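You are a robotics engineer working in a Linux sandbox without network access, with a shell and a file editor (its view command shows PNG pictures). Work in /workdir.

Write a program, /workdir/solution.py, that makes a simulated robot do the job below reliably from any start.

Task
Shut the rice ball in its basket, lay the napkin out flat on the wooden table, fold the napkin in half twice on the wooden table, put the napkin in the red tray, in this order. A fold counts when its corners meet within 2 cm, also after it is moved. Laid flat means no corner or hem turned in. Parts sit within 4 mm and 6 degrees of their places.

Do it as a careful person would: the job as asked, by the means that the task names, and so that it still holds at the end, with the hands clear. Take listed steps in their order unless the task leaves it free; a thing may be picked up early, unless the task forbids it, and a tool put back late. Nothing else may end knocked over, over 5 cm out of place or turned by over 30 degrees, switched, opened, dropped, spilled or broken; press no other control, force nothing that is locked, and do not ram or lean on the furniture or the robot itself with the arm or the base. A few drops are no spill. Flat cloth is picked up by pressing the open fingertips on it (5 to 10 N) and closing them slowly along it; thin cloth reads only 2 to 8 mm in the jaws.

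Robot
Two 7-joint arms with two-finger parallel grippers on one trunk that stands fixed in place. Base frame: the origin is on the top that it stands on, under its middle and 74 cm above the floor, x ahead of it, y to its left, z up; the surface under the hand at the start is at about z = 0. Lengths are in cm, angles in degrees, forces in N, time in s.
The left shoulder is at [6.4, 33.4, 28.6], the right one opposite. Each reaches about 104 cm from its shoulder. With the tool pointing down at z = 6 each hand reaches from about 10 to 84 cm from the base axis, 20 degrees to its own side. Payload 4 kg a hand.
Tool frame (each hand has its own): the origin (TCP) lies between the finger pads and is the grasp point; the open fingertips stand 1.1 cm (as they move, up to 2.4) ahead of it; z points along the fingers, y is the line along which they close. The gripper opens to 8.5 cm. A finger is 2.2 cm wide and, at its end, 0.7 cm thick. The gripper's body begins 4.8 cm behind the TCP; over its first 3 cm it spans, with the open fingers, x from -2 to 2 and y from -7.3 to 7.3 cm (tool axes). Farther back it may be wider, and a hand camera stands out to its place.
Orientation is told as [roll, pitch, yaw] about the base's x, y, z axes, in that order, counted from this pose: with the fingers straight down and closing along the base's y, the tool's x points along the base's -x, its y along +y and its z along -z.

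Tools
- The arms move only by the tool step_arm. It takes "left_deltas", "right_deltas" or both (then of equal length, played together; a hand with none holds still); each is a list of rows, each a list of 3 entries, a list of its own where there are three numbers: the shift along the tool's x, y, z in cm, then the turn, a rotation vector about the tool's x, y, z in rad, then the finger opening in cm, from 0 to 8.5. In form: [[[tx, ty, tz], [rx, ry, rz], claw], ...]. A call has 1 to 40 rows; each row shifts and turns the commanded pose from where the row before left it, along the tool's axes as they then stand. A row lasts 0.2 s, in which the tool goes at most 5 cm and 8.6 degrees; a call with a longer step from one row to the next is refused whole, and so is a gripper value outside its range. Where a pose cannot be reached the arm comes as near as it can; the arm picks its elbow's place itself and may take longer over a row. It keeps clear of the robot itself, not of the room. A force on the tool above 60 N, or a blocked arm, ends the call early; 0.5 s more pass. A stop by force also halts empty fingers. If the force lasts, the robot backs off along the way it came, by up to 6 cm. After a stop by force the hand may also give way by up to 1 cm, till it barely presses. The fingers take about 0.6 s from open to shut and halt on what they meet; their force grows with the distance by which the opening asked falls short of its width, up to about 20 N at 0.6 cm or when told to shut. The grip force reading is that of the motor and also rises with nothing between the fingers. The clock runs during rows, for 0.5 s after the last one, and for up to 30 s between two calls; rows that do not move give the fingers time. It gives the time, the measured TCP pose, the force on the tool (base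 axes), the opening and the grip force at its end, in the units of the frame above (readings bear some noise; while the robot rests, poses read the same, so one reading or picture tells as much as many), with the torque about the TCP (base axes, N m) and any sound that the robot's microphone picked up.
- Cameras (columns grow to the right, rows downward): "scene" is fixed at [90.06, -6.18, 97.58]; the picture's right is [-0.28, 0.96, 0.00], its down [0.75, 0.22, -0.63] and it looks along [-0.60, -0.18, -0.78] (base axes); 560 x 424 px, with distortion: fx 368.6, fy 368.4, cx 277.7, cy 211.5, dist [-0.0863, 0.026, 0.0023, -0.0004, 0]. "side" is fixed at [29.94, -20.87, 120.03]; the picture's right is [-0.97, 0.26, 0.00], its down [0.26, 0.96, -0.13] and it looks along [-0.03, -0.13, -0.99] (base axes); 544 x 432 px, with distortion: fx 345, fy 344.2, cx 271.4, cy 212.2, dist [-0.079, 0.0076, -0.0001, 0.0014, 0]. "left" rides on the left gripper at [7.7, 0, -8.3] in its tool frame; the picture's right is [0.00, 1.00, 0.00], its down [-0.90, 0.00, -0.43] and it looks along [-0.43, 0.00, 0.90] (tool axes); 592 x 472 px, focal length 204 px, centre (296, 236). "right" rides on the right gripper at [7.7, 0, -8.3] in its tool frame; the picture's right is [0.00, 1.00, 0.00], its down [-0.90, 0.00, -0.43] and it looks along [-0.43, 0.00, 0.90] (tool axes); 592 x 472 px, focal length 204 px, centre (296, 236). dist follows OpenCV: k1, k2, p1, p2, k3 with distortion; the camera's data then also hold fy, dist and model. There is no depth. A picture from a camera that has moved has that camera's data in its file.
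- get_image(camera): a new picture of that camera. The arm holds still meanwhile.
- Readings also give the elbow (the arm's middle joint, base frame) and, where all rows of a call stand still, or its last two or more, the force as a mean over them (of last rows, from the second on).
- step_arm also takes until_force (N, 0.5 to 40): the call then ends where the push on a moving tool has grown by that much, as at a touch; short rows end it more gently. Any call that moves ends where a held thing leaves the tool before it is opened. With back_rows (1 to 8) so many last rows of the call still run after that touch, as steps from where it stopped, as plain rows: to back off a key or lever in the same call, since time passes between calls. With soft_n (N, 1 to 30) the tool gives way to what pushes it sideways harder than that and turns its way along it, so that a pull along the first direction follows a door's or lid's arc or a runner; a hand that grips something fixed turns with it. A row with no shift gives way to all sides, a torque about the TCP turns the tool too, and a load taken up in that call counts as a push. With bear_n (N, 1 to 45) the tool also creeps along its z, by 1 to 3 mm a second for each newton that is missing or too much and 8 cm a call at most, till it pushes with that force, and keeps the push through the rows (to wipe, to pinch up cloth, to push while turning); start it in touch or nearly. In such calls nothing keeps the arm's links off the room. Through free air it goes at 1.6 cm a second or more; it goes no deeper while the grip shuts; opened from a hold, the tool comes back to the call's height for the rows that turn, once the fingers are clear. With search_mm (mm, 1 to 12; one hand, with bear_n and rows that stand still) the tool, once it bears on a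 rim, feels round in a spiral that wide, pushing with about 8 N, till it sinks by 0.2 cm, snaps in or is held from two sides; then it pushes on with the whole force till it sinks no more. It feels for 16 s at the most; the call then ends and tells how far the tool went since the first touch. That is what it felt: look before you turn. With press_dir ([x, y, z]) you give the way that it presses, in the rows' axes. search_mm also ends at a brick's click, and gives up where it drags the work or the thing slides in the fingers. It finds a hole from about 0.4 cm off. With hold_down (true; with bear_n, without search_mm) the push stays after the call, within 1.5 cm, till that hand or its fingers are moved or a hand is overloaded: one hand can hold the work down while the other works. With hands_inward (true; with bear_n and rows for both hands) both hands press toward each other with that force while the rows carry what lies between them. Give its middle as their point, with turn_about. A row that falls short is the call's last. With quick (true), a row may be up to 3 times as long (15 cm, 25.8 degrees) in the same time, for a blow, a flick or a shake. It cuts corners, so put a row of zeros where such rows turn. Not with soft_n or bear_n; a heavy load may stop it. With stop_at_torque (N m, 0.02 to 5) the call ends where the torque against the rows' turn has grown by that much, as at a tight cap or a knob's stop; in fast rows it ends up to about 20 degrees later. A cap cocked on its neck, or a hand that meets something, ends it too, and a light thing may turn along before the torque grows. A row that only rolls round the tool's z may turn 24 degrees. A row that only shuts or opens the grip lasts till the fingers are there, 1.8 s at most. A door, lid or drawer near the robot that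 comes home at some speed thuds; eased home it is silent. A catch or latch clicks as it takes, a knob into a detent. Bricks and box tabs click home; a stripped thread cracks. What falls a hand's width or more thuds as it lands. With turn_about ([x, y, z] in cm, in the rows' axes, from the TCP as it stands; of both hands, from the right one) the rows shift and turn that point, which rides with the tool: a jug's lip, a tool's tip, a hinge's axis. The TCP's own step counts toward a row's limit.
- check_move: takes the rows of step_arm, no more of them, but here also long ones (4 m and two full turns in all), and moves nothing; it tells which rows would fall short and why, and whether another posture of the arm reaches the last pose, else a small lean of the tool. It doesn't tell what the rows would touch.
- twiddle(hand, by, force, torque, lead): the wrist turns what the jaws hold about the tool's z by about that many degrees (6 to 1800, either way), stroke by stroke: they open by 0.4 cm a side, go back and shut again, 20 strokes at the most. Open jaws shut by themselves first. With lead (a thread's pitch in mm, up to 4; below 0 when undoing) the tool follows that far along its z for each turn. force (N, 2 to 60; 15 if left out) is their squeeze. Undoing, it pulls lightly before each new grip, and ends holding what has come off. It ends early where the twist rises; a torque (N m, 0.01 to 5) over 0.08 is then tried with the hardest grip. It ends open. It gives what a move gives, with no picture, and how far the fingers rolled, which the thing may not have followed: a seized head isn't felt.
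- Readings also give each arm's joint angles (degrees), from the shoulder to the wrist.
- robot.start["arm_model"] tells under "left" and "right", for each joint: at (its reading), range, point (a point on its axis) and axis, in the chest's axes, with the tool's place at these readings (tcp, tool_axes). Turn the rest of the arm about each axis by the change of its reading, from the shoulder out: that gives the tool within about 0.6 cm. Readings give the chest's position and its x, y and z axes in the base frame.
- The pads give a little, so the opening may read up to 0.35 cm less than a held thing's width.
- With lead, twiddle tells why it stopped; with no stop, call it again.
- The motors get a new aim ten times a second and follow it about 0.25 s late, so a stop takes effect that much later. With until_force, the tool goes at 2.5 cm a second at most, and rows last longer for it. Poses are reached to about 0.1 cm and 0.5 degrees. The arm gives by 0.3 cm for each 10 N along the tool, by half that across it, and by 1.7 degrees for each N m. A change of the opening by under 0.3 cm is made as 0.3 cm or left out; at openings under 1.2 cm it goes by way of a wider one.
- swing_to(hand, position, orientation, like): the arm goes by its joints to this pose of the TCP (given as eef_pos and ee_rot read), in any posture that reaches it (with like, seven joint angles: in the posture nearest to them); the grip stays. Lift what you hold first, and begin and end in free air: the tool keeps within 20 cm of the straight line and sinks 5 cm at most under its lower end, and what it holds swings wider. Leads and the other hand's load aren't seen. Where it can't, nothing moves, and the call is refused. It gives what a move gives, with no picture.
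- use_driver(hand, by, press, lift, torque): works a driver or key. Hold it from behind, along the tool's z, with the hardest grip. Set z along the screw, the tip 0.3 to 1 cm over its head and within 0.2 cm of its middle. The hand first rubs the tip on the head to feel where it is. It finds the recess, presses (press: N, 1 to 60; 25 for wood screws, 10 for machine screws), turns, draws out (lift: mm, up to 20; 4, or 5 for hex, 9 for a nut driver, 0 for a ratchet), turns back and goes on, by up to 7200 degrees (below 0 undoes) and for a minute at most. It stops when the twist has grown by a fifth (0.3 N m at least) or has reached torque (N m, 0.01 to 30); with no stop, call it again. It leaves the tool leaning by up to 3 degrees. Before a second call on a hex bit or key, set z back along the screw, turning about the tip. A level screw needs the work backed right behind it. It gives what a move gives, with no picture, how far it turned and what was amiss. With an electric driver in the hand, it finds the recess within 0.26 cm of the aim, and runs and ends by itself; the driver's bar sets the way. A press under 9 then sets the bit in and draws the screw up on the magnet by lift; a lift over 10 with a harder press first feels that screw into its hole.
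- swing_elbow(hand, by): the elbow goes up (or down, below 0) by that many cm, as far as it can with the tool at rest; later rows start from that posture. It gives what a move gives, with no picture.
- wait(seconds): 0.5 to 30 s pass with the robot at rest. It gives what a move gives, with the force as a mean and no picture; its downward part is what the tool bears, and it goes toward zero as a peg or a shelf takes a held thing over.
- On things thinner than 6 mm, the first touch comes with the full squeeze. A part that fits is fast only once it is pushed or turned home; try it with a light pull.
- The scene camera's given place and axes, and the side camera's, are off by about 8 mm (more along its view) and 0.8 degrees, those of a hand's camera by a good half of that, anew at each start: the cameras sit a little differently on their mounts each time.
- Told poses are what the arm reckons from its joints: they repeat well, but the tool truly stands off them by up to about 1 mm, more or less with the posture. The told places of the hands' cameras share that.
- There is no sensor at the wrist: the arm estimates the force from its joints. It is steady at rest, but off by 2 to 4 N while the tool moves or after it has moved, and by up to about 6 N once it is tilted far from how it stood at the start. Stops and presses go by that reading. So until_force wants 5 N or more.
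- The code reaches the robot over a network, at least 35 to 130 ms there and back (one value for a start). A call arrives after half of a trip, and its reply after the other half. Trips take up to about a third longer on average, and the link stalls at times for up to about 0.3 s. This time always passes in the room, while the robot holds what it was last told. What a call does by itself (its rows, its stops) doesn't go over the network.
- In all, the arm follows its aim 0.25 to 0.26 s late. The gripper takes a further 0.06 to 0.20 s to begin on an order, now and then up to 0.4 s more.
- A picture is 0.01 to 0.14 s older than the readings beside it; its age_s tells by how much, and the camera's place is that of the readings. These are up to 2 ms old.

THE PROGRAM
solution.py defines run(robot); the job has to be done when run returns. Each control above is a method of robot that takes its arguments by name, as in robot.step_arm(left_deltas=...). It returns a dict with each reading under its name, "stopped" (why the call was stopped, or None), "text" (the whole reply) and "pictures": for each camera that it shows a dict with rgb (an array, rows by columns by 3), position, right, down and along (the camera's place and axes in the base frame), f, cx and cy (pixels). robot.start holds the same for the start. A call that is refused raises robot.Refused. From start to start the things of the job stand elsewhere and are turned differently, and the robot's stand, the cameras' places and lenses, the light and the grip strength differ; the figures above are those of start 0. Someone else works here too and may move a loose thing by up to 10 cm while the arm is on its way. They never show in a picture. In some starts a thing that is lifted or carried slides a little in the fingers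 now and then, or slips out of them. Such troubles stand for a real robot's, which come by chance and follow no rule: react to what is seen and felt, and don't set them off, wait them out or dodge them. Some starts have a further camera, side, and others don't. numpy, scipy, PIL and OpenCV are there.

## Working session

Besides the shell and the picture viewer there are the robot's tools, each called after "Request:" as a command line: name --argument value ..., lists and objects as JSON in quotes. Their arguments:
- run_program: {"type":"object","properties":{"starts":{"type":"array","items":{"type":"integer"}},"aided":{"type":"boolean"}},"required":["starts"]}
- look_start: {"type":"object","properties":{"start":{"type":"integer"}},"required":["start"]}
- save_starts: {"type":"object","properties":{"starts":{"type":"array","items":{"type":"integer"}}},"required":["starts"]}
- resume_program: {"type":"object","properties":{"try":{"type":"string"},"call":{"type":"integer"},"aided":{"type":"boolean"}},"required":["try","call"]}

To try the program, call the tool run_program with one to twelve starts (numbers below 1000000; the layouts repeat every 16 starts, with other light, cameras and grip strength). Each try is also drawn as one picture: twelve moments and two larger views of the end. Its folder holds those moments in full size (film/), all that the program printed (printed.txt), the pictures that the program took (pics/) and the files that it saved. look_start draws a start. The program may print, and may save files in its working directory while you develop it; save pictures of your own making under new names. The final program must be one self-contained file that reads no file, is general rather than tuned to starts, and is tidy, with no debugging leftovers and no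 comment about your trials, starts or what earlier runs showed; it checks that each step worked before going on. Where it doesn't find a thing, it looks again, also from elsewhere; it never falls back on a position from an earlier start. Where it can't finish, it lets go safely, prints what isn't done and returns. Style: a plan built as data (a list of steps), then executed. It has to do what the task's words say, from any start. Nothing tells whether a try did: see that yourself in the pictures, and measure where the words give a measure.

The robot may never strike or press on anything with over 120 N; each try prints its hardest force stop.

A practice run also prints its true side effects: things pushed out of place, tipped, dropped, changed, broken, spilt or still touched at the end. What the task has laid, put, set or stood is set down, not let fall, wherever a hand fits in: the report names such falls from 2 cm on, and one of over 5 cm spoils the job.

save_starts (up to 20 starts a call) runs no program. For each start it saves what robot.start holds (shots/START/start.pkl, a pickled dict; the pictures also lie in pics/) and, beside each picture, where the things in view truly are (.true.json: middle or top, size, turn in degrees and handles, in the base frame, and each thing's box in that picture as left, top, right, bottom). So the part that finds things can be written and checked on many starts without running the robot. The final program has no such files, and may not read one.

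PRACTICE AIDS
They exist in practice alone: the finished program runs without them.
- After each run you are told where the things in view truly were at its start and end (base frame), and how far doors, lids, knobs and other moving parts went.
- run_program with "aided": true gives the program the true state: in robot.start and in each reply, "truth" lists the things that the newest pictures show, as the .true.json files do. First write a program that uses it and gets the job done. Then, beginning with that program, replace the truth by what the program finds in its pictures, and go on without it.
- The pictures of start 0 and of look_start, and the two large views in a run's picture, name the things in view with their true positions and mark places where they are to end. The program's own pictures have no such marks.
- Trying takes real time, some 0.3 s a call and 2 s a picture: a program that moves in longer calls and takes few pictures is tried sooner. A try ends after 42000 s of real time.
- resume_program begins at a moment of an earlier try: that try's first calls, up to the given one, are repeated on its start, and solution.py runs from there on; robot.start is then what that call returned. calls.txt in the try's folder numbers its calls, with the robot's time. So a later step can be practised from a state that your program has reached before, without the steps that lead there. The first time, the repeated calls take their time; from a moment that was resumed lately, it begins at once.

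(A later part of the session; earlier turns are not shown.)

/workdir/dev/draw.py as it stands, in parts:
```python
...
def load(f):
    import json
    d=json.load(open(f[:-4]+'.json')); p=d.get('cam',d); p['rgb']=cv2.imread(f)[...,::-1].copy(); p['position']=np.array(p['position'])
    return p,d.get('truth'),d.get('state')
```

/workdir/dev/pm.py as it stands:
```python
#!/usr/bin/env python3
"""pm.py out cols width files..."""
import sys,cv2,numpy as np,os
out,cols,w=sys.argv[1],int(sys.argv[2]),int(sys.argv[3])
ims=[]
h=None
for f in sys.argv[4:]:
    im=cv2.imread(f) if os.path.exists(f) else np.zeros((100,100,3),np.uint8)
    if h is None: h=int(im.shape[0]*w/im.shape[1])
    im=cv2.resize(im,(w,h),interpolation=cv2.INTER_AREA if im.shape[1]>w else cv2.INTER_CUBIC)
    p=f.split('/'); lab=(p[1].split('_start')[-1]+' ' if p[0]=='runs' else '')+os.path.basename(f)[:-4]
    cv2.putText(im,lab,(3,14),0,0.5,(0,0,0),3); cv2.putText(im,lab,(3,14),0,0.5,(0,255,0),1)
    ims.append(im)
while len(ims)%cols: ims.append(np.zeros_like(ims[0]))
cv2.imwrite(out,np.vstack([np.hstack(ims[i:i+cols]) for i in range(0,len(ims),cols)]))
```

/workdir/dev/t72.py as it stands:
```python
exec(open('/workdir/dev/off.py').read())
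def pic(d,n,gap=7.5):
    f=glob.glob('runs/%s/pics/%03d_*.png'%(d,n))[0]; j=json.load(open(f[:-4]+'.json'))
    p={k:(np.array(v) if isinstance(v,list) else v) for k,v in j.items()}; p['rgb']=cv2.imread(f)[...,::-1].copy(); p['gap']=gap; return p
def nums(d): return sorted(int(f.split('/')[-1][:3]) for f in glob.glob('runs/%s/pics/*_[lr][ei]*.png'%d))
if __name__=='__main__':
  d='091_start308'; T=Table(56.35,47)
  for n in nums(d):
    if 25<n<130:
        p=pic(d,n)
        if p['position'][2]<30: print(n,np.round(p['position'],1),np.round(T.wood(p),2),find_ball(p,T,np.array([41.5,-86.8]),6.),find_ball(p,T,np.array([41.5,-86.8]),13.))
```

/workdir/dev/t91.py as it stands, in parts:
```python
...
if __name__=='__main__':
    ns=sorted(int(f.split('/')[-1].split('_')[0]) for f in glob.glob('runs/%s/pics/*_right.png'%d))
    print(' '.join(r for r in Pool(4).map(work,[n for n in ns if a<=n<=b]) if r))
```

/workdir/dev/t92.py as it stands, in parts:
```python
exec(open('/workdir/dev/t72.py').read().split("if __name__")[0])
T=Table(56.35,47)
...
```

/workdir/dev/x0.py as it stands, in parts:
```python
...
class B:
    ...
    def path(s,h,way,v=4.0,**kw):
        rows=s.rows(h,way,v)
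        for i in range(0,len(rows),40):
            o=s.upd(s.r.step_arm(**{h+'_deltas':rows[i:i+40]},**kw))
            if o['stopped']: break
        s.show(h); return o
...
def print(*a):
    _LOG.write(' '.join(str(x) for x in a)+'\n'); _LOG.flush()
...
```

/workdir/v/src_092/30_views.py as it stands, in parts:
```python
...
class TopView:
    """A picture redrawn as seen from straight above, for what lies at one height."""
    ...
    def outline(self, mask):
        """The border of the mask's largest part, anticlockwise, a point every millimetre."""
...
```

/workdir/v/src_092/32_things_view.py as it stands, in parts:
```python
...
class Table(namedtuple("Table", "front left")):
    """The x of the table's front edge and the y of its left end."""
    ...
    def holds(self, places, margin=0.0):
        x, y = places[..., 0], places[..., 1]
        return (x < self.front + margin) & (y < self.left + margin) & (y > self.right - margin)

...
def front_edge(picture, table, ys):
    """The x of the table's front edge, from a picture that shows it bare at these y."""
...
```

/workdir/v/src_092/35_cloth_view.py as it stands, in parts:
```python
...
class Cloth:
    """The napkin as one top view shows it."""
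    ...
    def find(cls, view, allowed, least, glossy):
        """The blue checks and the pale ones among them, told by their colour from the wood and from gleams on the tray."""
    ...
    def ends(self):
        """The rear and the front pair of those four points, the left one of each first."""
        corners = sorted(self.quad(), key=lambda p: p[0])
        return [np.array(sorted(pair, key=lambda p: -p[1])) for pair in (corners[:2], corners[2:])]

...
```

View /workdir/v/m.png

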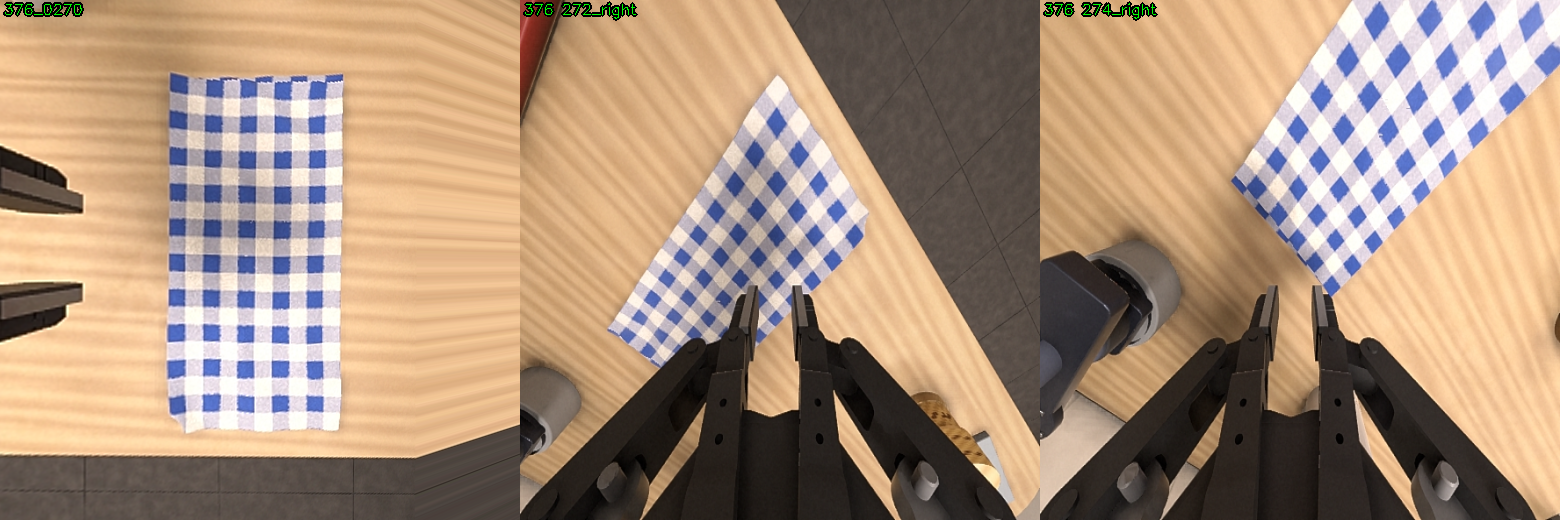

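```bash
cd /workdir; ls -d runs/08[4-9]_* runs/09[02]_* | wc -l; for d in runs/08[3-9]_* runs/09[02]_*; do [ -f $d/log.txt ] && echo "$(basename $d) $(grep -E 'PINCH|MARK held' $d/log.txt | sed 's/ *PINCH//; s/ *MARK held/h/' | tr -d ' ' | tr '\n' ' ') | $(grep -A8 'ST strip' $d/log.txt | grep SIDES | sed 's/ *SIDES//; s/\] .*/]/' | tr '\n' ' ')"; done | cut -c1-200; tail -2 runs/094_start367/calls.txt; cat runs/094_start367/printed.txt; grep -n "CRAMMED\|EMPTY" src/50*.py | head
```

```text
73
083_start202  | 
084_start205  | 
085_start214 [0.2]bias[-0.5] [0.2]bias[0.5] [0.2]bias[-1.8] [0.24,0.16]bias[-0.4,0.2] [0.16,0.16]bias[1.0,0.3] [0.2,0.16]bias[-0.2,-0.6] [0.16,0.2]bias[0.0,-1.2] [0.24,0.24]bias[-2.0,0.4] [0.32]bias[-
085_start215 [0.2]bias[2.0] [0.17]bias[1.2] [0.2]bias[1.9] [0.24,0.24]bias[1.1,1.0] [0.2,0.24] [0.48,1.05] h[0.37,1.09]  |  [35.4,35.1] 
085_start216 [0.21]bias[-0.5] [0.23]bias[2.4] [0.16]bias[0.9] [0.23,0.21]bias[4.5,-1.2] [0.21,0.28] [0.37]bias[1.5] [0.21]bias[1.9] [0.48]bias[-0.4] [0.44]bias[1.3] [0.16]bias[0.8] [0.21]bias[-0.4] [0
085_start217 [0.21]bias[-0.9] [0.84]bias[0.0] [0.21]bias[0.5] [0.21,0.23]bias[0.9,-0.1] [0.21,0.17]bias[0.6,0.8] [0.21,0.21]bias[1.4,-0.8] [0.32,0.36] [0.36,0.4] h[0.32,0.36]  |  [35.5,36.0] 
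085_start218 [0.24]bias[2.9] [0.17]bias[1.4] [0.17]bias[2.1] [0.21,0.21]bias[1.4,1.1] [0.28,0.21] [0.45,0.32] h[0.35,0.32]  |  [34.6,36.2] 
085_start219 [0.2]bias[-0.2] [0.16]bias[0.3] [0.16]bias[2.8] [0.2,0.2]bias[0.9,-1.7] [0.4,0.36] [0.72]bias[0.8] [0.16]bias[-0.6] [0.16]bias[2.9] [0.44]bias[2.3] [0.24]bias[-0.9] [0.64]bias[1.1] [0.24]
085_start220 [0.23]bias[2.0] [0.11]bias[-0.8] [0.15]bias[2.4] [0.15,0.15]bias[0.1,2.2] [0.15,0.15]bias[-0.7,2.0] [0.19,0.19]bias[-0.3,1.5] [0.19,0.27] [0.15]bias[4.9] [0.19]bias[0.3] [0.11]bias[3.1] [
085_start221 [0.2]bias[1.1] [0.2]bias[0.0] [0.15]bias[0.4] [0.2]bias[0.9] [0.83]bias[-0.7] [0.15]bias[1.4] [0.24,0.15]bias[1.9,-0.4] [0.15,0.12]bias[0.5,-0.5] [0.2,0.2]bias[2.5,1.5] [0.27,0.27] [0.41,
085_start222 [0.2]bias[2.0] [0.17]bias[1.1] [0.2]bias[0.3] [0.2,0.2]bias[0.9,0.3] [0.2,0.2] [0.45,0.48] h[0.36,0.36]  |  [34.9,35.7] 
085_start223 [0.92]bias[0.2] [0.2]bias[-1.2] [0.16,0.16]bias[0.1,-1.8] [0.2,0.23]bias[0.2,0.0] [0.16,0.29] [0.65]bias[-1.6] [1.08]bias[-0.1] [0.2]bias[0.6] [0.16]bias[-0.8] [0.16,0.16]bias[-0.5,-1.8] 
085_start224 [0.24]bias[0.7] [0.16]bias[-1.9] [0.11]bias[1.8] [0.27]bias[0.7] [0.16]bias[-0.5] [0.16]bias[2.2] [0.19,0.19]bias[-1.1,2.2] [0.19,0.19]bias[-1.4,0.7] [0.19,0.19] [0.43,0.41] h[0.35,0.32] 
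085_start225 [0.21]bias[0.5] [0.21]bias[2.0] [0.24]bias[0.1] [0.81]bias[0.7] [0.33]bias[0.5] [0.21]bias[-0.5] [0.21]bias[0.9] [0.24,0.15]bias[-0.8,1.1] [0.21,0.15]bias[0.1,0.8] [0.21,0.12]bias[0.9,-0.
086_start226 [0.24]bias[2.4] [0.17]bias[2.3] [0.17]bias[1.6] [0.17,0.17]bias[1.6,2.8] [0.17,0.17]bias[1.2,2.8] [0.21,0.24]bias[0.9,2.5] [0.21,0.21] [0.32,0.59] h[0.32,0.32]  |  [35.4,35.1] 
086_start227 [0.19]bias[0.7] [0.17]bias[2.3] [0.19]bias[2.0] [0.17,0.0]bias[1.3,1.4] [0.43,1.01]bias[1.7,1.4] [0.24,0.24]bias[1.3,0.1] [0.17,0.24] [0.0]bias[-0.1] [0.19]bias[3.8] [0.17]bias[1.4] [0.0]
086_start228 [0.27]bias[-0.6] [0.16]bias[2.8] [0.16]bias[0.9] [0.19,0.19]bias[1.7,-0.3] [0.19,0.16]bias[0.8,-0.5] [0.24,0.19]bias[0.7,-0.5] [0.0,0.19] [0.19,0.16] [0.0]bias[3.1] [0.35]bias[0.2] [0.57]
086_start229 [0.9]bias[-0.4] [0.96]bias[0.9] [0.16]bias[-1.5] [0.16,0.16]bias[-1.0,1.0] [0.26,0.26]bias[1.1,-1.0] [0.0]bias[-0.3] [0.45]bias[0.1] [1.02]bias[-0.6] [0.19]bias[-0.1] [0.35]bias[0.5] [0.1
086_start230 [0.21]bias[-1.5] [0.21]bias[0.3] [0.17]bias[0.7] [0.17,0.17]bias[0.6,-0.5] [0.21,0.21]bias[1.1,0.1] [0.21,0.21] [0.0]bias[1.0] [0.17]bias[1.1] [0.17]bias[0.5] [0.17]bias[0.1] [0.21,0.21]b
086_start231 [0.19]bias[-0.7] [0.15]bias[1.8] [0.15]bias[-1.7] [0.19,0.19]bias[2.3,-0.3] [0.19,0.25] [0.37,0.4] h[0.31,0.37]  |  [35.2,36.0] 
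086_start232 [0.21]bias[0.5] [0.16]bias[2.1] [0.21]bias[-0.2] [0.23,0.16]bias[1.3,0.2] [0.16,0.16]bias[1.8,0.2] [0.23,0.23]bias[1.2,1.7] [0.16,0.16]bias[1.6,-0.2] [0.23,0.23]bias[0.8,-0.9] [0.16,0.16]
086_start233 [0.21]bias[2.4] [0.21]bias[1.2] [0.15]bias[0.7] [0.15,0.15]bias[0.6,1.2] [0.21,0.21]bias[-0.8,1.8] [0.0,0.27] [0.24,0.21] [0.0]bias[4.2] [0.27]bias[2.2] [0.24]bias[0.1] [0.27]bias[0.5] [0
086_start234 [0.23]bias[-0.4] [0.2]bias[-0.2] [0.2]bias[-0.1] [0.2,0.2]bias[2.2,-0.5] [0.0]bias[0.7] [0.2]bias[-0.2] [0.2]bias[1.9] [0.16,0.16]bias[0.4,0.9] [0.2,0.2]bias[0.8,1.4] [0.2,0.2] [0.36,0.48
086_start235 [0.65]bias[2.9] [0.11]bias[0.3] [0.15]bias[2.6] [0.19,0.19]bias[1.3,2.4] [0.19,0.19] [0.3,0.61] h[0.27,0.53]  |  [35.8,35.7] 
086_start236 [0.21]bias[1.5] [0.17]bias[1.9] [0.17]bias[1.1] [0.17,0.17]bias[1.4,0.5] [0.21,0.21]bias[1.1,-0.3] [0.21,0.21] [0.32,0.4] h[0.27,0.36]  |  [35.6,35.9] 
086_start237 [1.04]bias[1.7] [0.16]bias[-0.6] [0.16]bias[2.2] [0.21,0.16]bias[-1.8,1.1] [0.21,0.16]bias[-1.2,1.0] [0.16,0.16]bias[-1.5,-0.3] [0.21,0.21]bias[-2.0,1.2] [0.0,0.21] [0.21,0.16] [0.16]bias
087_start227  | 
087_start233  | 
088_start240 [0.24]bias[0.3] [0.17]bias[0.8] [0.17]bias[1.8] [0.2,0.17]bias[-0.4,1.8] [0.2,0.2]bias[-1.6,1.5] [0.2,0.2] [0.24,0.41] h[0.24,0.37]  |  [34.4,35.4] 
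088_start241 [0.53]bias[1.9] [0.21]bias[0.6] [0.16]bias[0.5] [0.16]bias[1.2] [0.21]bias[1.5] [0.23]bias[-0.7] [0.16]bias[1.4] [0.16,0.0]bias[1.0,-0.2] [0.21,0.0]bias[2.2,1.6] [0.23,0.28]bias[1.3,1.1] 
088_start242 [0.22]bias[2.2] [0.79]bias[0.9] [0.14]bias[1.8] [0.25,0.25]bias[1.7,1.4] [0.32,0.25] [0.22]bias[0.2] [0.32]bias[1.0] [0.22]bias[3.6] [0.22,0.14]bias[1.2,0.9] [0.22,0.22]bias[1.9,3.0] [0.2
088_start243 [0.2]bias[1.1] [0.16]bias[0.0] [0.16]bias[1.2] [0.2,0.16]bias[0.5,0.5] [0.16,0.16] [0.16]bias[2.8] [0.16]bias[0.6] [0.16]bias[3.1] [0.2,0.24]bias[-1.5,0.9] [0.2,0.32] [0.56]bias[3.7] [0.8
088_start244 [0.25]bias[1.2] [0.21]bias[0.3] [0.15]bias[-2.0] [0.25,0.25]bias[1.3,-0.1] [0.25,0.29] [0.47]bias[1.0] [0.29]bias[-0.1] [0.11]bias[0.0] [0.25]bias[-1.3] [0.21]bias[0.3] [0.15]bias[-0.4] [
088_start245 [0.2]bias[0.8] [0.16]bias[-0.4] [0.16]bias[0.3] [0.24,0.2]bias[-0.6,2.8] [0.2,0.24] [1.0]bias[2.3] [0.2]bias[-0.2] [0.16]bias[1.2] [0.2,0.16]bias[0.4,1.1] [0.2,0.24]bias[-0.7,2.0] [0.2,0.
088_start246 [0.2]bias[0.5] [0.16]bias[1.0] [0.16]bias[-1.2] [0.2,0.2]bias[1.9,-1.3] [0.29,0.29] [0.16]bias[-0.4] [0.48]bias[1.3] [0.16]bias[0.4] [0.16]bias[0.6] [0.2,0.2]bias[1.2,0.2] [0.32,0.29] [0.
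088_start247 [0.21]bias[0.7] [0.15]bias[0.8] [0.21]bias[-0.1] [0.21,0.21]bias[0.9,0.2] [0.25,0.4] [0.36,0.47] h[0.32,0.4]  |  [35.0,35.8] 
088_start248 [0.96]bias[-0.7] [0.21]bias[2.9] [0.23]bias[-0.3] [0.16,0.0]bias[1.6,0.2] [0.16,0.21]bias[3.2,0.4] [0.21,0.21]bias[1.5,-0.3] [0.21,0.21]bias[2.2,-0.1] [0.21,0.21] [0.47,0.44] h[0.29,0.36]
088_start249 [0.19]bias[1.3] [0.19]bias[0.6] [0.25]bias[1.1] [0.15,0.15]bias[2.0,1.2] [0.19]bias[1.0] [0.25]bias[1.8] [0.15]bias[0.7] [0.19,0.15]bias[0.0,0.4] [0.19,0.19]bias[0.6,1.5] [0.37,0.19] [0.3
088_start250 [0.23]bias[1.4] [0.2]bias[-0.5] [0.17]bias[0.3] [0.41]bias[1.3] [0.17]bias[-1.4] [0.2]bias[2.1] [0.17]bias[-1.4] [0.12]bias[1.5] [0.17,0.12]bias[-2.0,2.2] [0.23,0.2]bias[-1.0,0.1] [0.2,0.
088_start251 [0.2]bias[-1.0] [0.12]bias[2.5] [0.16]bias[-0.9] [0.2,0.16]bias[0.9,-0.2] [0.24,0.2]bias[0.3,-1.6] [0.2,0.28] [0.48,0.84] h[0.28,0.36]  |  [34.8,36.0] 
089_start252 [0.2]bias[-0.1] [0.17]bias[0.0] [0.17]bias[-0.4] [0.2,0.2]bias[1.1,0.5]  |  [35.5,35.8] 
089_start253 [0.2]bias[2.7] [0.16]bias[1.0] [0.62,0.16]bias[2.8,-0.7] [0.16,0.2]bias[0.6,0.8] [0.2,0.2]bias[2.4,0.7]  |  [35.0,36.2] 
089_start254 [0.24]bias[1.7] [0.19]bias[-1.6] [0.0]bias[1.0] [0.81]bias[-0.7] [0.24,0.24]bias[-1.3,-0.6]  |  [35.3,35.7] 
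089_start255 [1.07]bias[4.1] [0.21]bias[0.0] [0.27]bias[0.8] [0.21]bias[-1.9] [0.21]bias[0.4] [0.21,0.21]bias[-1.9,1.0] [0.21,0.23]bias[0.1,2.8]  |  [35.8,36.2] 
089_start256 [0.23]bias[1.0] [0.16]bias[1.9] [0.16]bias[0.0] [0.2,0.2]bias[2.8,1.4]  |  [34.4,35.4] 
089_start257 [0.2]bias[-1.8] [0.16]bias[0.9] [0.16]bias[-1.2] [0.16,0.16]bias[1.6,-0.5] [0.23,0.2]bias[0.2,-1.6]  |  [35.3,36.0] 
089_start258 [0.25]bias[3.1] [0.22]bias[4.1] [0.14]bias[2.7] [0.22,0.22]bias[2.2,2.3]  |  [34.7,36.0] 
089_start259 [1.0]bias[-0.1] [0.16]bias[-0.8] [0.2]bias[-0.4] [0.2,0.12]bias[0.9,-0.6] [0.2,0.2]bias[-0.8,0.1]  |  [35.3,36.2] 
089_start260 [0.24]bias[1.3] [0.16]bias[-1.5] [0.16]bias[1.3] [0.2,0.2]bias[0.5,1.3]  |  [34.8,35.8] 
089_start261 [0.99]bias[0.9] [0.16]bias[1.5] [0.16]bias[1.5] [0.19,0.26]bias[0.8,1.5]  |  [34.9,35.6] 
089_start262 [0.19]bias[1.2] [0.19]bias[0.7] [0.19]bias[1.1] [0.24,0.24]bias[1.4,0.5]  |  [35.4,35.4] 
089_start263 [0.2]bias[-0.1] [0.17]bias[0.8] [0.17]bias[-1.6] [0.17,0.14]bias[-1.3,0.0] [0.24,0.2]bias[-0.6,0.3]  |  [35.4,36.0] 
090_start272 [0.24]bias[1.6] [0.17]bias[1.0] [0.2]bias[1.0] [0.2,0.2]bias[2.4,1.7] [1.16]bias[0.8] [0.2]bias[1.0] [0.2]bias[1.2] [0.2,0.0]bias[1.1,0.8] [0.2,0.17]bias[1.1,1.5] [0.27,0.2]bias[1.6,1.7] 
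090_start273 [0.21]bias[0.7] [0.12]bias[-0.1] [0.21]bias[-1.1] [0.21]bias[-1.5] [0.16]bias[-2.0] [0.21,0.21]bias[1.2,0.2] [0.21,0.21] [0.28,1.03] h[0.28,0.39]  |  [35.8,36.0] 
090_start274 [0.28]bias[1.3] [0.2]bias[0.8] [0.15]bias[0.3] [0.24,0.24]bias[0.9,0.5] [0.28,0.24] [0.32,0.41] h[0.28,0.36]  |  [35.0,35.6] 
090_start275 [0.97]bias[-0.9] [0.81]bias[-0.1] [0.12]bias[-1.9] [0.16,0.16]bias[1.3,-1.3] [0.23,0.23]bias[-0.5,-1.3] [0.21,0.23] [0.48,0.39] h[0.28,0.37]  |  [34.7,35.8] 
090_start276 [0.2]bias[0.4] [0.16]bias[-0.3] [0.23]bias[0.7] [0.16,0.16]bias[-1.0,0.4] [0.16,0.16]bias[-0.3,0.2] [0.23,0.2]bias[-1.3,1.6] [0.2,0.2] [0.33,0.44] h[0.33,0.33]  |  [35.3,36.0] 
090_start277 [0.79]bias[2.6] [0.17]bias[0.5] [0.17]bias[1.3] [0.19,0.19]bias[1.3,0.5] [0.19,0.19] [0.43,0.36] h[0.31,0.31]  |  [35.1,36.3] 
090_start278 [0.2]bias[-0.8] [0.17]bias[-2.0] [0.2]bias[0.6] [0.2,0.2]bias[-2.0,-2.0] [0.23,0.26] [0.33,0.4] h[0.26,0.36]  |  [34.9,35.8] 
090_start279 [0.19]bias[1.4] [0.16]bias[0.1] [0.16]bias[0.4] [0.19,0.24]bias[1.1,0.3] [0.35,0.19] [0.41,0.51] h[0.32,0.43]  |  [35.2,36.0] 
090_start280 [0.94]bias[1.9] [0.16]bias[1.0] [0.23]bias[1.4] [0.62]bias[0.9] [0.23]bias[1.4] [0.2]bias[0.2] [0.2]bias[1.0] [0.2]bias[1.7] [0.16,0.16]bias[1.0,0.9] [0.2,0.2]bias[1.0,2.7] [0.27,0.31] [0
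090_start281 [0.21]bias[1.8] [0.16]bias[0.8] [0.21]bias[0.0] [0.28]bias[1.2] [0.99]bias[1.2] [0.21]bias[1.9] [0.21,0.21]bias[1.4,1.7] [0.21,0.28] [0.21]bias[2.2] [0.16]bias[2.7] [0.21]bias[-0.3] [0.21
090_start282 [0.24]bias[2.6] [0.17]bias[1.4] [0.17]bias[1.3] [0.2,0.17]bias[0.3,0.8] [0.2,0.2]bias[-1.5,1.9] [0.2,0.31] [0.27,0.37] h[0.27,0.31]  |  [34.8,36.0] 
090_start283 [0.2]bias[1.9] [0.15]bias[0.0] [0.2]bias[1.6] [0.2,0.15]bias[-1.0,2.8] [0.24,0.24]bias[-0.6,1.5] [0.33,0.24] [0.29,0.35] h[0.29,0.35]  |  [35.4,35.5] 
092_start312 [0.24]bias[1.3] [0.15]bias[1.3] [0.39]bias[1.6] [0.21]bias[-1.0] [0.24]bias[1.1] [0.21]bias[0.8] [0.15]bias[0.8] [0.24]bias[0.9] [0.15,0.21]bias[0.6,1.1] [0.12,0.21]bias[0.3,0.8] [0.21,0.
092_start313 [0.19]bias[-1.3] [0.19]bias[0.5] [0.16]bias[-1.8] [0.19,0.19]bias[1.2,-1.5] [0.19,0.19] [0.45,0.83] h[0.29,0.45] [0.32]bias[-1.4] [0.19]bias[2.9] [0.16]bias[0.9] [0.16]bias[-0.5] [0.19,0.
092_start314 [0.28]bias[-0.4] [0.17]bias[-0.3] [0.1]bias[-1.3] [0.17,0.17]bias[0.3,-0.6] [0.17,0.21]bias[0.5,-1.8] [0.21,0.21]bias[0.0,1.1] [0.32,0.32] [0.32,0.35] h[0.28,0.32] [0.21]bias[-0.9] [0.24]
092_start315 [0.61]bias[-0.4] [0.15]bias[1.0] [0.21]bias[-1.2] [0.21,0.21]bias[3.0,-0.5] [0.25,0.29] [0.29,0.44] h[0.29,0.36] [1.16]bias[1.6] [0.25]bias[0.8] [0.25]bias[0.5] [0.51]bias[1.5] [0.15]bias
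092_start316 [0.92]bias[0.5] [0.2]bias[2.2] [0.2]bias[-0.8] [0.15,0.15]bias[3.8,-0.8] [0.24,0.24]bias[1.9,-0.1] [0.2,0.2] [0.35,0.35] h[0.35,0.33] [0.24]bias[1.2] [0.2]bias[0.1] [0.64]bias[4.4] [0.24]
092_start317 [1.04]bias[0.7] [0.2]bias[-1.3] [0.2]bias[0.5] [0.12,0.16]bias[0.1,0.6] [0.24,0.24]bias[-0.7,1.2] [0.2,0.2] [0.44,0.4] h[0.36,0.36] [0.2]bias[0.5] [0.24]bias[0.6] [0.2]bias[1.1] [1.08]bia
092_start318 [0.2]bias[1.8] [0.16]bias[-1.1] [0.16]bias[1.5] [0.2,0.23]bias[1.7,1.2] [0.2,0.23] [0.35,0.31] h[0.31,0.31] [0.23]bias[1.1] [0.2]bias[4.0] [0.16]bias[0.6] [0.23]bias[2.4] [0.16]bias[1.7] 
092_start319 [0.24]bias[2.0] [0.15]bias[0.4] [0.0]bias[1.2] [0.0]bias[2.1] [0.2]bias[2.1] [0.15]bias[1.6] [0.2]bias[1.5] [0.24,0.24]bias[0.3,0.8] [0.28,0.24] [0.41,0.43] h[0.36,0.36] [0.41]bias[1.9] [
092_start320 [0.24]bias[1.7] [0.08]bias[-2.0] [0.24]bias[1.2] [0.2]bias[-2.0] [0.15]bias[0.7] [0.2]bias[2.3] [0.15]bias[-2.0] [0.15]bias[1.3] [0.2,0.2]bias[-2.0,1.0] [0.15,0.2] [0.43,0.36] h[0.24,0.32
092_start321 [0.2]bias[0.4] [0.17]bias[0.3] [0.2]bias[1.4] [0.17,0.11]bias[0.2,0.7] [0.2,0.17]bias[0.7,3.7] [0.25,0.25]bias[1.7,1.1] [0.2,0.2] [0.2]bias[2.2] [0.28]bias[1.1] [0.17]bias[1.0] [0.76]bias
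1280 2645.3 s get_image
1281 2648.0 s step_arm
Not yet: lay the napkin out flat.
Not yet: lay the napkin out flat.
Not yet: fold the napkin in half.
Not yet: lay the napkin out flat.
Not yet: lay the napkin out flat.
Not yet: lay the napkin out flat.
Not yet: see that the corners that will go under lie flat.
Not yet: see that the corners that will go under lie flat.
Not yet: check both folds.
Not yet: lay the napkin out flat.
Not yet: lay the napkin out flat.
Not yet: lay the napkin out flat.
The job is done.
5:EMPTY, CRAMMED = 0.08, 1.6      # the jaws read less with no cloth in them, and more only with something else
15:    return all(EMPTY < rig.gap(h) < CRAMMED for h in hands)
```

```bash
cd /workdir; for d in runs/09[34]_*; do echo "$(basename $d) $(tail -1 $d/calls.txt | cut -d' ' -f1-2) $(stat -c %y $d/printed.txt | cut -c12-19) $(stat -c %y $d/pics/000_scene.png | cut -c12-19) $(sort $d/printed.txt | uniq -c | grep 'Not yet' | sed 's/Not yet: //' | awk '{printf "%s:%s_%s ", $1,$2,$3}')"; done
```

```text
093_start336 314 628.1 01:51:11 00:00:00 2:lay_the 
093_start337 297 602.4 01:47:04 00:00:00 1:lay_the 
093_start338 1351 2935.9 03:13:11 00:00:00 2:check_both 1:fold_the 12:lay_the 1:turn_the 
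093_start339 633 1283.3 02:02:10 00:00:00 1:see_that 
093_start340 429 824.2 01:59:06 00:00:00 5:lay_the 
093_start341 266 520.2 01:45:11 00:00:00 
093_start342 302 571.9 01:47:19 00:00:00 1:put_the 
093_start343 299 582.0 01:48:06 00:00:00 1:lay_the 
093_start344 859 1854.2 02:14:52 00:00:00 1:fold_the 4:lay_the 1:see_that 
093_start345 288 576.1 01:47:07 00:00:00 
093_start346 322 620.8 01:49:33 00:00:00 1:lay_the 1:put_the 
093_start347 397 787.5 01:54:55 00:00:00 2:lay_the 
094_start348 274 525.0 03:34:52 00:00:00 
094_start349 285 554.0 03:36:18 00:00:00 1:lay_the 
094_start350 287 557.4 03:35:31 00:00:00 
094_start351 588 1174.8 04:06:45 00:00:00 4:lay_the 1:turn_the 
094_start364 358 724.3 03:40:08 00:00:00 1:lay_the 
094_start365 394 770.2 03:42:08 00:00:00 3:lay_the 
094_start366 2784 5736.1 06:02:47 00:00:00 1:check_both 14:lay_the 1:put_the 6:see_that 
094_start367 1281 2648.0 04:41:13 00:00:00 1:check_both 1:fold_the 8:lay_the 2:see_that 
094_start370 310 596.1 03:37:51 00:00:00 
094_start372 345 680.2 03:39:27 00:00:00 1:lay_the 2:put_the 
094_start376 3746 7937.0 08:20:49 00:00:00 3:check_both 49:lay_the 2:see_that 1:slide_the 1:turn_the 
094_start379 389 799.0 03:41:44 00:00:00 
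```

```bash
cd /workdir; cat > dev/t93.py <<'EOF'
"""last view before the stack is taken: rear corners' distance from the table's edge"""
exec(open('/workdir/dev/t72.py').read().split("if __name__")[0])
from multiprocessing import Pool
def work(d):
    d=os.path.basename(d); fr=51.35 if int(d.split('start')[1])%16==11 else 56.35
    T=Table(fr,47)
    ns=sorted(int(f.split('/')[-1].split('_')[0]) for f in glob.glob('runs/%s/pics/*_right.png'%d))
    for n in ns[::-1]:
        j=json.load(open('runs/%s/pics/%03d_right.json'%(d,n)))
        if abs(j['position'][2]-32)<.3: break
    p=pic(d,n,8.2)
    view=TopView(p,np.array([fr-6.,-10.5]),16.,.2); al=T.holds(view.grid,-.1)&(view.grid[...,0]>fr-16.2)
    c=Cloth.find(view,al,60.,~al)
    r,f=c.ends()
    beside=np.r_[c.outline[:,1].min()-np.arange(1.5,6,.2),c.outline[:,1].max()+np.arange(1.5,6,.2)]
    e=front_edge(p,T,beside)
    cv2.imwrite('v/chk/take_%s.png'%d[-3:],np.clip(view.rgb,0,255).astype(np.uint8)[...,::-1])
    return '%s pic %d edge %.2f  overhang of a 17.3 layer: %s'%(d,n,e,np.round(r[:,0]+17.3-e,2))
if __name__=='__main__':
    print('\n'.join(Pool(2).map(work,sorted(glob.glob('runs/09[34]_*')))))
EOF
python3 dev/t93.py; python3 dev/pm.py v/m.png 4 400 v/chk/take_{367,376,366,338,348,349,350,351}.png
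```

```text
093_start336 pic 322 edge 56.75  overhang of a 17.3 layer: [1.83 1.88]
093_start337 pic 304 edge 56.45  overhang of a 17.3 layer: [1.97 2.1 ]
093_start338 pic 1393 edge 56.20  overhang of a 17.3 layer: [1.41 1.49]
093_start339 pic 654 edge 55.70  overhang of a 17.3 layer: [2. 2.]
093_start340 pic 442 edge 56.45  overhang of a 17.3 layer: [1.8  2.12]
093_start341 pic 268 edge 55.90  overhang of a 17.3 layer: [2.24 2.3 ]
093_start342 pic 307 edge 56.85  overhang of a 17.3 layer: [1.46 1.74]
093_start343 pic 304 edge 55.85  overhang of a 17.3 layer: [2.49 2.35]
093_start344 pic 886 edge 56.50  overhang of a 17.3 layer: [1.8  1.59]
093_start345 pic 293 edge 56.55  overhang of a 17.3 layer: [1.98 1.93]
093_start346 pic 327 edge 56.40  overhang of a 17.3 layer: [1.95 1.94]
093_start347 pic 405 edge 51.20  overhang of a 17.3 layer: [2.02 1.93]
094_start348 pic 277 edge 55.80  overhang of a 17.3 layer: [1.94 1.97]
094_start349 pic 287 edge 56.55  overhang of a 17.3 layer: [1.48 1.56]
094_start350 pic 291 edge 56.90  overhang of a 17.3 layer: [1.74 1.68]
094_start351 pic 607 edge 57.20  overhang of a 17.3 layer: [1.78 2.06]
094_start364 pic 371 edge 56.30  overhang of a 17.3 layer: [1.38 1.41]
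094_start365 pic 404 edge 56.55  overhang of a 17.3 layer: [1.48 1.4 ]
094_start366 pic 2840 edge 56.65  overhang of a 17.3 layer: [1.04 1.05]
094_start367 pic 1320 edge 57.10  overhang of a 17.3 layer: [1.02 1.24]
094_start370 pic 318 edge 56.65  overhang of a 17.3 layer: [1.68 1.8 ]
094_start372 pic 352 edge 56.35  overhang of a 17.3 layer: [1.54 1.53]
094_start376 pic 3807 edge 55.70  overhang of a 17.3 layer: [1.95 2.01]
094_start379 pic 396 edge 50.80  overhang of a 17.3 layer: [2.35 2.4 ]
```

View /workdir/v/m.png

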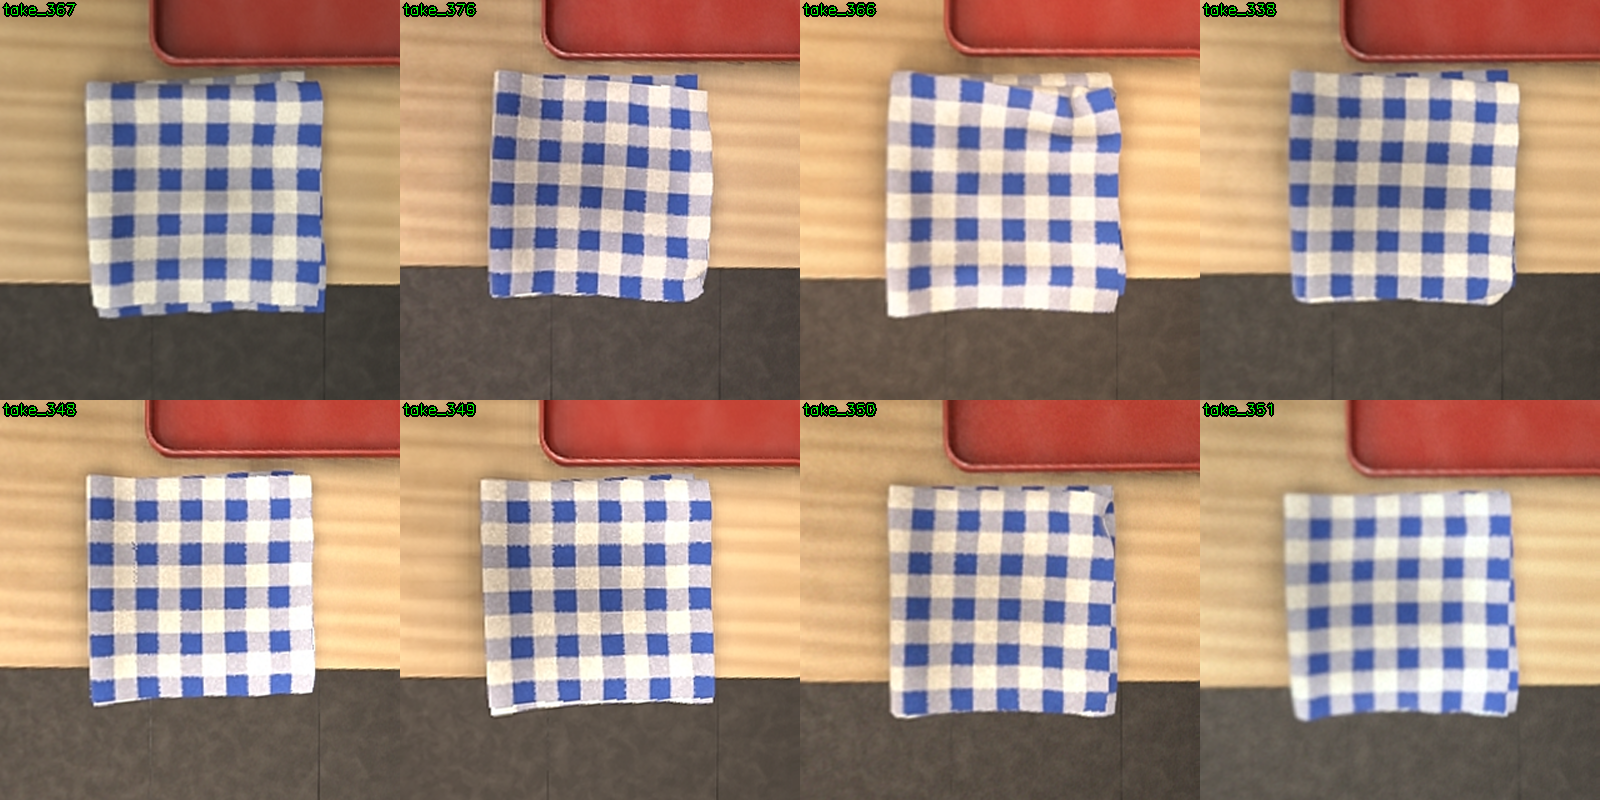

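```bash
cd /workdir; cat src/50_cloth_hands.py | sed -n 1,75p; grep -n "def flat_note" -A8 dev/hooks.py; grep -h "FLAT" runs/090_start272/log.txt | head -5; cat src/36_weave_view.py | sed -n 60,151p
```

```text
# ---------------------------------------------------------------- handling cloth

EMPTY, CRAMMED = 0.08, 1.6      # the jaws read less with no cloth in them, and more only with something else

# The opening at the start of a pinch, how hard the fingertips bear on the cloth, and the steps in which they close.
Pinch = namedtuple("Pinch", "opening press step")
DEEP = Pinch(5.0, 9.0, 0.6)
FINE = Pinch(3.2, 13.0, 0.33)
CORNER = Pinch(6.0, 6.0, 0.5)


def holding(rig, hands):
    return all(EMPTY < rig.gap(h) < CRAMMED for h in hands)


def hover(rig, grips, opening, height=2.5):
    return rig.travel_all({h: g.shifted(z=height) for h, g in grips.items()}, gap=opening)


def touch_down(rig, grips, opening):
    """Brings the fingertips just above the cloth; gives what each hand's force reads there."""
    shorter = 1.3 * (opening / 8.5) ** 3
    rig.sweep({h: [g.shifted(z=0.4 - shorter)] for h, g in grips.items()}, 2.5, gap=opening)
    return {h: float(np.clip(rig.force(h)[2], -2.0, 5.0)) for h in grips}


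def pinch(rig, grips, kind, drifts=None):
    """From above: presses the open fingertips down and closes them, while each hand moves by its drift.

    The jaws shut fully only when they are off the table, so it ends with a slight lift.
    """
    bias = touch_down(rig, grips, kind.opening)
    force = kind.press + float(np.mean(list(bias.values())))
    gaps = [*np.arange(kind.opening - kind.step, 1.19, -kind.step), 0.0]
    rig.fingers(grips, [kind.opening] * 5, bear_n=force)
    rig.fingers(grips, gaps, drifts, bear_n=force)
    rig.fingers(grips, [0.0], bear_n=force)
    rig.sweep({h: [rig.pose(h).shifted(z=0.5)] for h in grips}, 0.6)
    log('   PINCH', [rig.gap(h) for h in grips], 'bias', list(bias.values())); nap('pinched')  #DEV
    return holding(rig, grips)


def draw_along(rig, ways, opening):
    """Presses the fingertips lightly on the cloth at the first pose of each way, and draws it through the others."""
    force = 4.0 + float(np.mean(list(touch_down(rig, {h: way[0] for h, way in ways.items()}, opening).values())))
    rig.fingers(ways, [opening] * 6, bear_n=force)
    offsets = {h: rig.pose(h).p - way[0].p for h, way in ways.items()}
    rig.play(rig.rows({h: [at._replace(p=at.p + offsets[h]) for at in way[1:]] for h, way in ways.items()}, 1.0), bear_n=force)
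    rig.rise(ways, 6.0)
    nap('stroked')  #DEV


def stroke(rig, spots, shift):
    """Draws the cloth along the table with both hands, which part a little on the way."""
    apart, ways = 0.4 * unit(spots["left"] - spots["right"]), {}
    for hand, spot in spots.items():
        yaw = rig.pick_yaw(hand, spot, 0.0)
        lean = max((rig.reachable(hand, at, 0.0, yaw).lean for at in (spot, spot + shift)), key=np.linalg.norm)
        ways[hand] = [tip_pose(at, 0.0, yaw, lean) for at in (spot, spot + shift + SIDE[hand] * apart)]
    hover(rig, {h: way[0] for h, way in ways.items()}, 2.0)
    draw_along(rig, ways, 2.0)


def let_go(rig, hands):
    rig.fingers(hands, [2.0, 3.5, 5.0])
    rig.rise(hands)


def drop_cloth(rig):
    """Lowers whatever cloth is in the jaws to the table, lets go of it and leaves both hands in free air."""
    hands = [h for h in HANDS if rig.asked[h] < 1.0]
    high = {h: [rig.reachable(h, rig.pose(h).tips, 1.5, rig.pose(h).yaw, level=False)] for h in hands
            if holding(rig, [h]) and rig.pose(h).tips[2] > 2.5}
69:def flat_note(job,within):
70-    cloth=job.cloth; log('   FLAT? area %.3f' % (cloth.area / NAPKIN ** 2), 'marks', len(Weave(cloth).marks), 'spread', Weave(cloth).spread_out(within,0.9), TRUTH.get('napkin', {}).get('lies_open'), 'off', cloth.middle - job.work_place)
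71-def blind(job):
72-    c=own(); return max(dist(a,b) for a in c for b in c)<V['blind']
   FLAT? area 0.980 marks 97 spread False 0.95 off [0.8,-0.2]
   FLAT? area 1.000 marks 99 spread False 0.97 off [-2.0,-0.2]
   FLAT? area 1.002 marks 99 spread True 0.97 off [0.9,-0.1]
   FLAT? area 1.001 marks 99 spread True 0.97 off [0.5,0.6]
   FLAT? area 1.002 marks 99 spread True 0.97 off [-2.2,0.7]
    def middle(self):
        """The napkin's middle in cloth coordinates; it lies half a check off the middle of the blue ones."""
        checks = (self.marks.min(0) + self.marks.max(0)) / 2
        seen = np.percentile(self.on_cloth(self.cloth.outline[::3]), [10, 90], axis=0).mean(0)
        return checks - np.where(checks > seen, 1, -1) * CHECK / 2

    def shortfall(self, place):
        """By how much the outline falls short of the napkin's corner that is nearest to the place."""
        middle = self.middle
        way = unit(np.sign(self.on_cloth(place) - middle))
        return NAPKIN / 2 ** 0.5 - ((self.on_cloth(self.cloth.outline) - middle) @ way).max()

    def spread_out(self, corners_within, hems_within):
        """Whether all of the napkin shows: the blue checks, and every corner and hem around them."""
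        if not self.whole:
            return False
        border = abs(self.on_cloth(self.cloth.outline) - self.middle)
        hems = border[border.min(1) < NAPKIN / 2 - 2.5].max(1)
        log('   SHORT', np.array([self.shortfall(c) for c in self.cloth.quad()]), NAPKIN / 2 - hems.min())  #DEV
        return max(map(self.shortfall, self.cloth.quad())) < corners_within and hems.min() > NAPKIN / 2 - hems_within

    def misfit(self, corner, signs):
        """How far the layers of the folded napkin lie off the top one, whose open corner points along the signs.

        A lower layer may stand out beyond the hems; if it falls short of them, the top one is too large.
        """
        beyond = (self.on_cloth(self.cloth.outline) - corner) * signs
        sections = [beyond[abs(beyond[:, 1 - k] + 3.0) < 2.0, k] for k in (0, 1)]
        if min(map(len, sections)) < 10:
            return np.inf
        log('   MARK peek/far', *[np.array([np.percentile(s, 90), -np.percentile(s, 25) - NAPKIN / 2]) for s in sections])  #DEV
        return np.hypot(*[max(np.percentile(s, 90), -np.percentile(s, 25) - NAPKIN / 2 - 0.3) for s in sections])

    def corner_whole(self, corner, signs):
        """Whether the check at a corner, which points along the signs, has its own colour and no edge running across it."""
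        view, out = self.cloth.view, unit(signs)
        line = corner - np.outer(np.arange(0.85, 1.9, 0.1), out)
        strips = [self.on_table(line + aside * left_of(out)) for aside in np.arange(-0.25, 0.3, 0.1)]
        shade = np.log(view.at(view.light, strips)).mean(0)
        own, twin = view.at(view.warmth, self.on_table(np.array([line[1], corner - 2.5 * CHECK * np.array(signs)])))
        log('   MARK corner', signs, 'hue %.2f steep %.2f' % (own - twin, abs(shade[3:] - shade[:-3]).max()), corner_truth(self.on_table(corner)))  #DEV
        return abs(own - twin) < 0.3 and abs(shade[3:] - shade[:-3]).max() < 0.13

    def middle_line(self, inset):
        """The rear and the front end of the line between two rows of checks that halves the napkin."""
        outline = self.on_cloth(self.cloth.outline[::3])
        across = (np.round(np.percentile(outline[:, 1], [8, 92]).mean() / CHECK - 0.5) + 0.5) * CHECK
        along = outline[abs(outline[:, 1] - across) < 2.5, 0]
        return self.on_table(np.array([[along.min() + inset, across], [along.max() - inset, across]]))


def crease_offset(picture, at, nearest):
    """The step from the jaws' middle to the border between two rows of checks.

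    The checks are read on both sides of the jaws, from nearest outward, so that it
    works over the flat cloth and on a ridge that has been pinched up alike.
    """
    view = TopView(picture, at.tips, 7.0, step=0.05)
    across = unit(at.axes[:2, 1])
    strip = at.tips[:2] - np.outer(np.arange(0.0, 1.2, 0.1), toward(at.yaw))
    waves = 1.0
    for side in (1, -1):
        steps = side * (nearest + np.arange(0.025, 2 * CHECK, 0.05))
        shade = view.at(view.warmth, strip[:, None] + np.outer(steps, across)).mean(0)
        waves = waves * (shade @ np.exp(1j * np.pi * steps / CHECK))
    return across * np.angle(-waves) * CHECK / (2 * np.pi)


def drift(before, after, place, way):
    """How far the checks around a place have been dragged along way between two pictures, up to a check and a half."""
    along, across = np.arange(-2 * CHECK, 2 * CHECK, CHECK / 6), np.arange(-CHECK, CHECK, CHECK / 6)
    patch = place + along[:, None, None] * way + across[:, None] * left_of(way)
    waves = []
    for picture in (before, after):
        view = TopView(picture, place, 5.0, 0.35)
        shade = view.at(view.warmth, patch).mean(1)
        waves.append((shade - shade.mean()) @ np.exp(1j * np.pi * along / CHECK))
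    return 1.0 + wrap(np.angle(waves[1] / waves[0]) * CHECK / np.pi - 1.0, 2 * CHECK)


def highest_edge(pictures, spot, radius, floor):
    """How far above the floor the highest edges around a spot are, from two pictures taken side by side."""
    way, heights, fits = unit((pictures[1]["position"] - pictures[0]["position"])[:2]), np.arange(-0.3, 3.3, 0.1), []
    for z in heights:
        views = [TopView(picture, spot, radius + 0.5, floor + z, 0.07) for picture in pictures]
        first, second = (np.tensordot(way, np.gradient(np.dstack([np.log(view.light), view.warmth]), view.step, axis=(0, 1)), 1)
                         for view in views)
        shared, total = (cv2.GaussianBlur(power.sum(-1), (0, 0), 2.0) for power in (2 * first * second, first ** 2 + second ** 2))
        fits.append(shared / (total + 0.15))
    clear = (np.max(fits, axis=0) > 0.6) & (np.linalg.norm(views[0].grid - spot, axis=-1) < radius)
    found = np.sort(heights[np.argmax(fits, axis=0)][clear])
    return found[-18] if len(found) > 18 else np.inf
```

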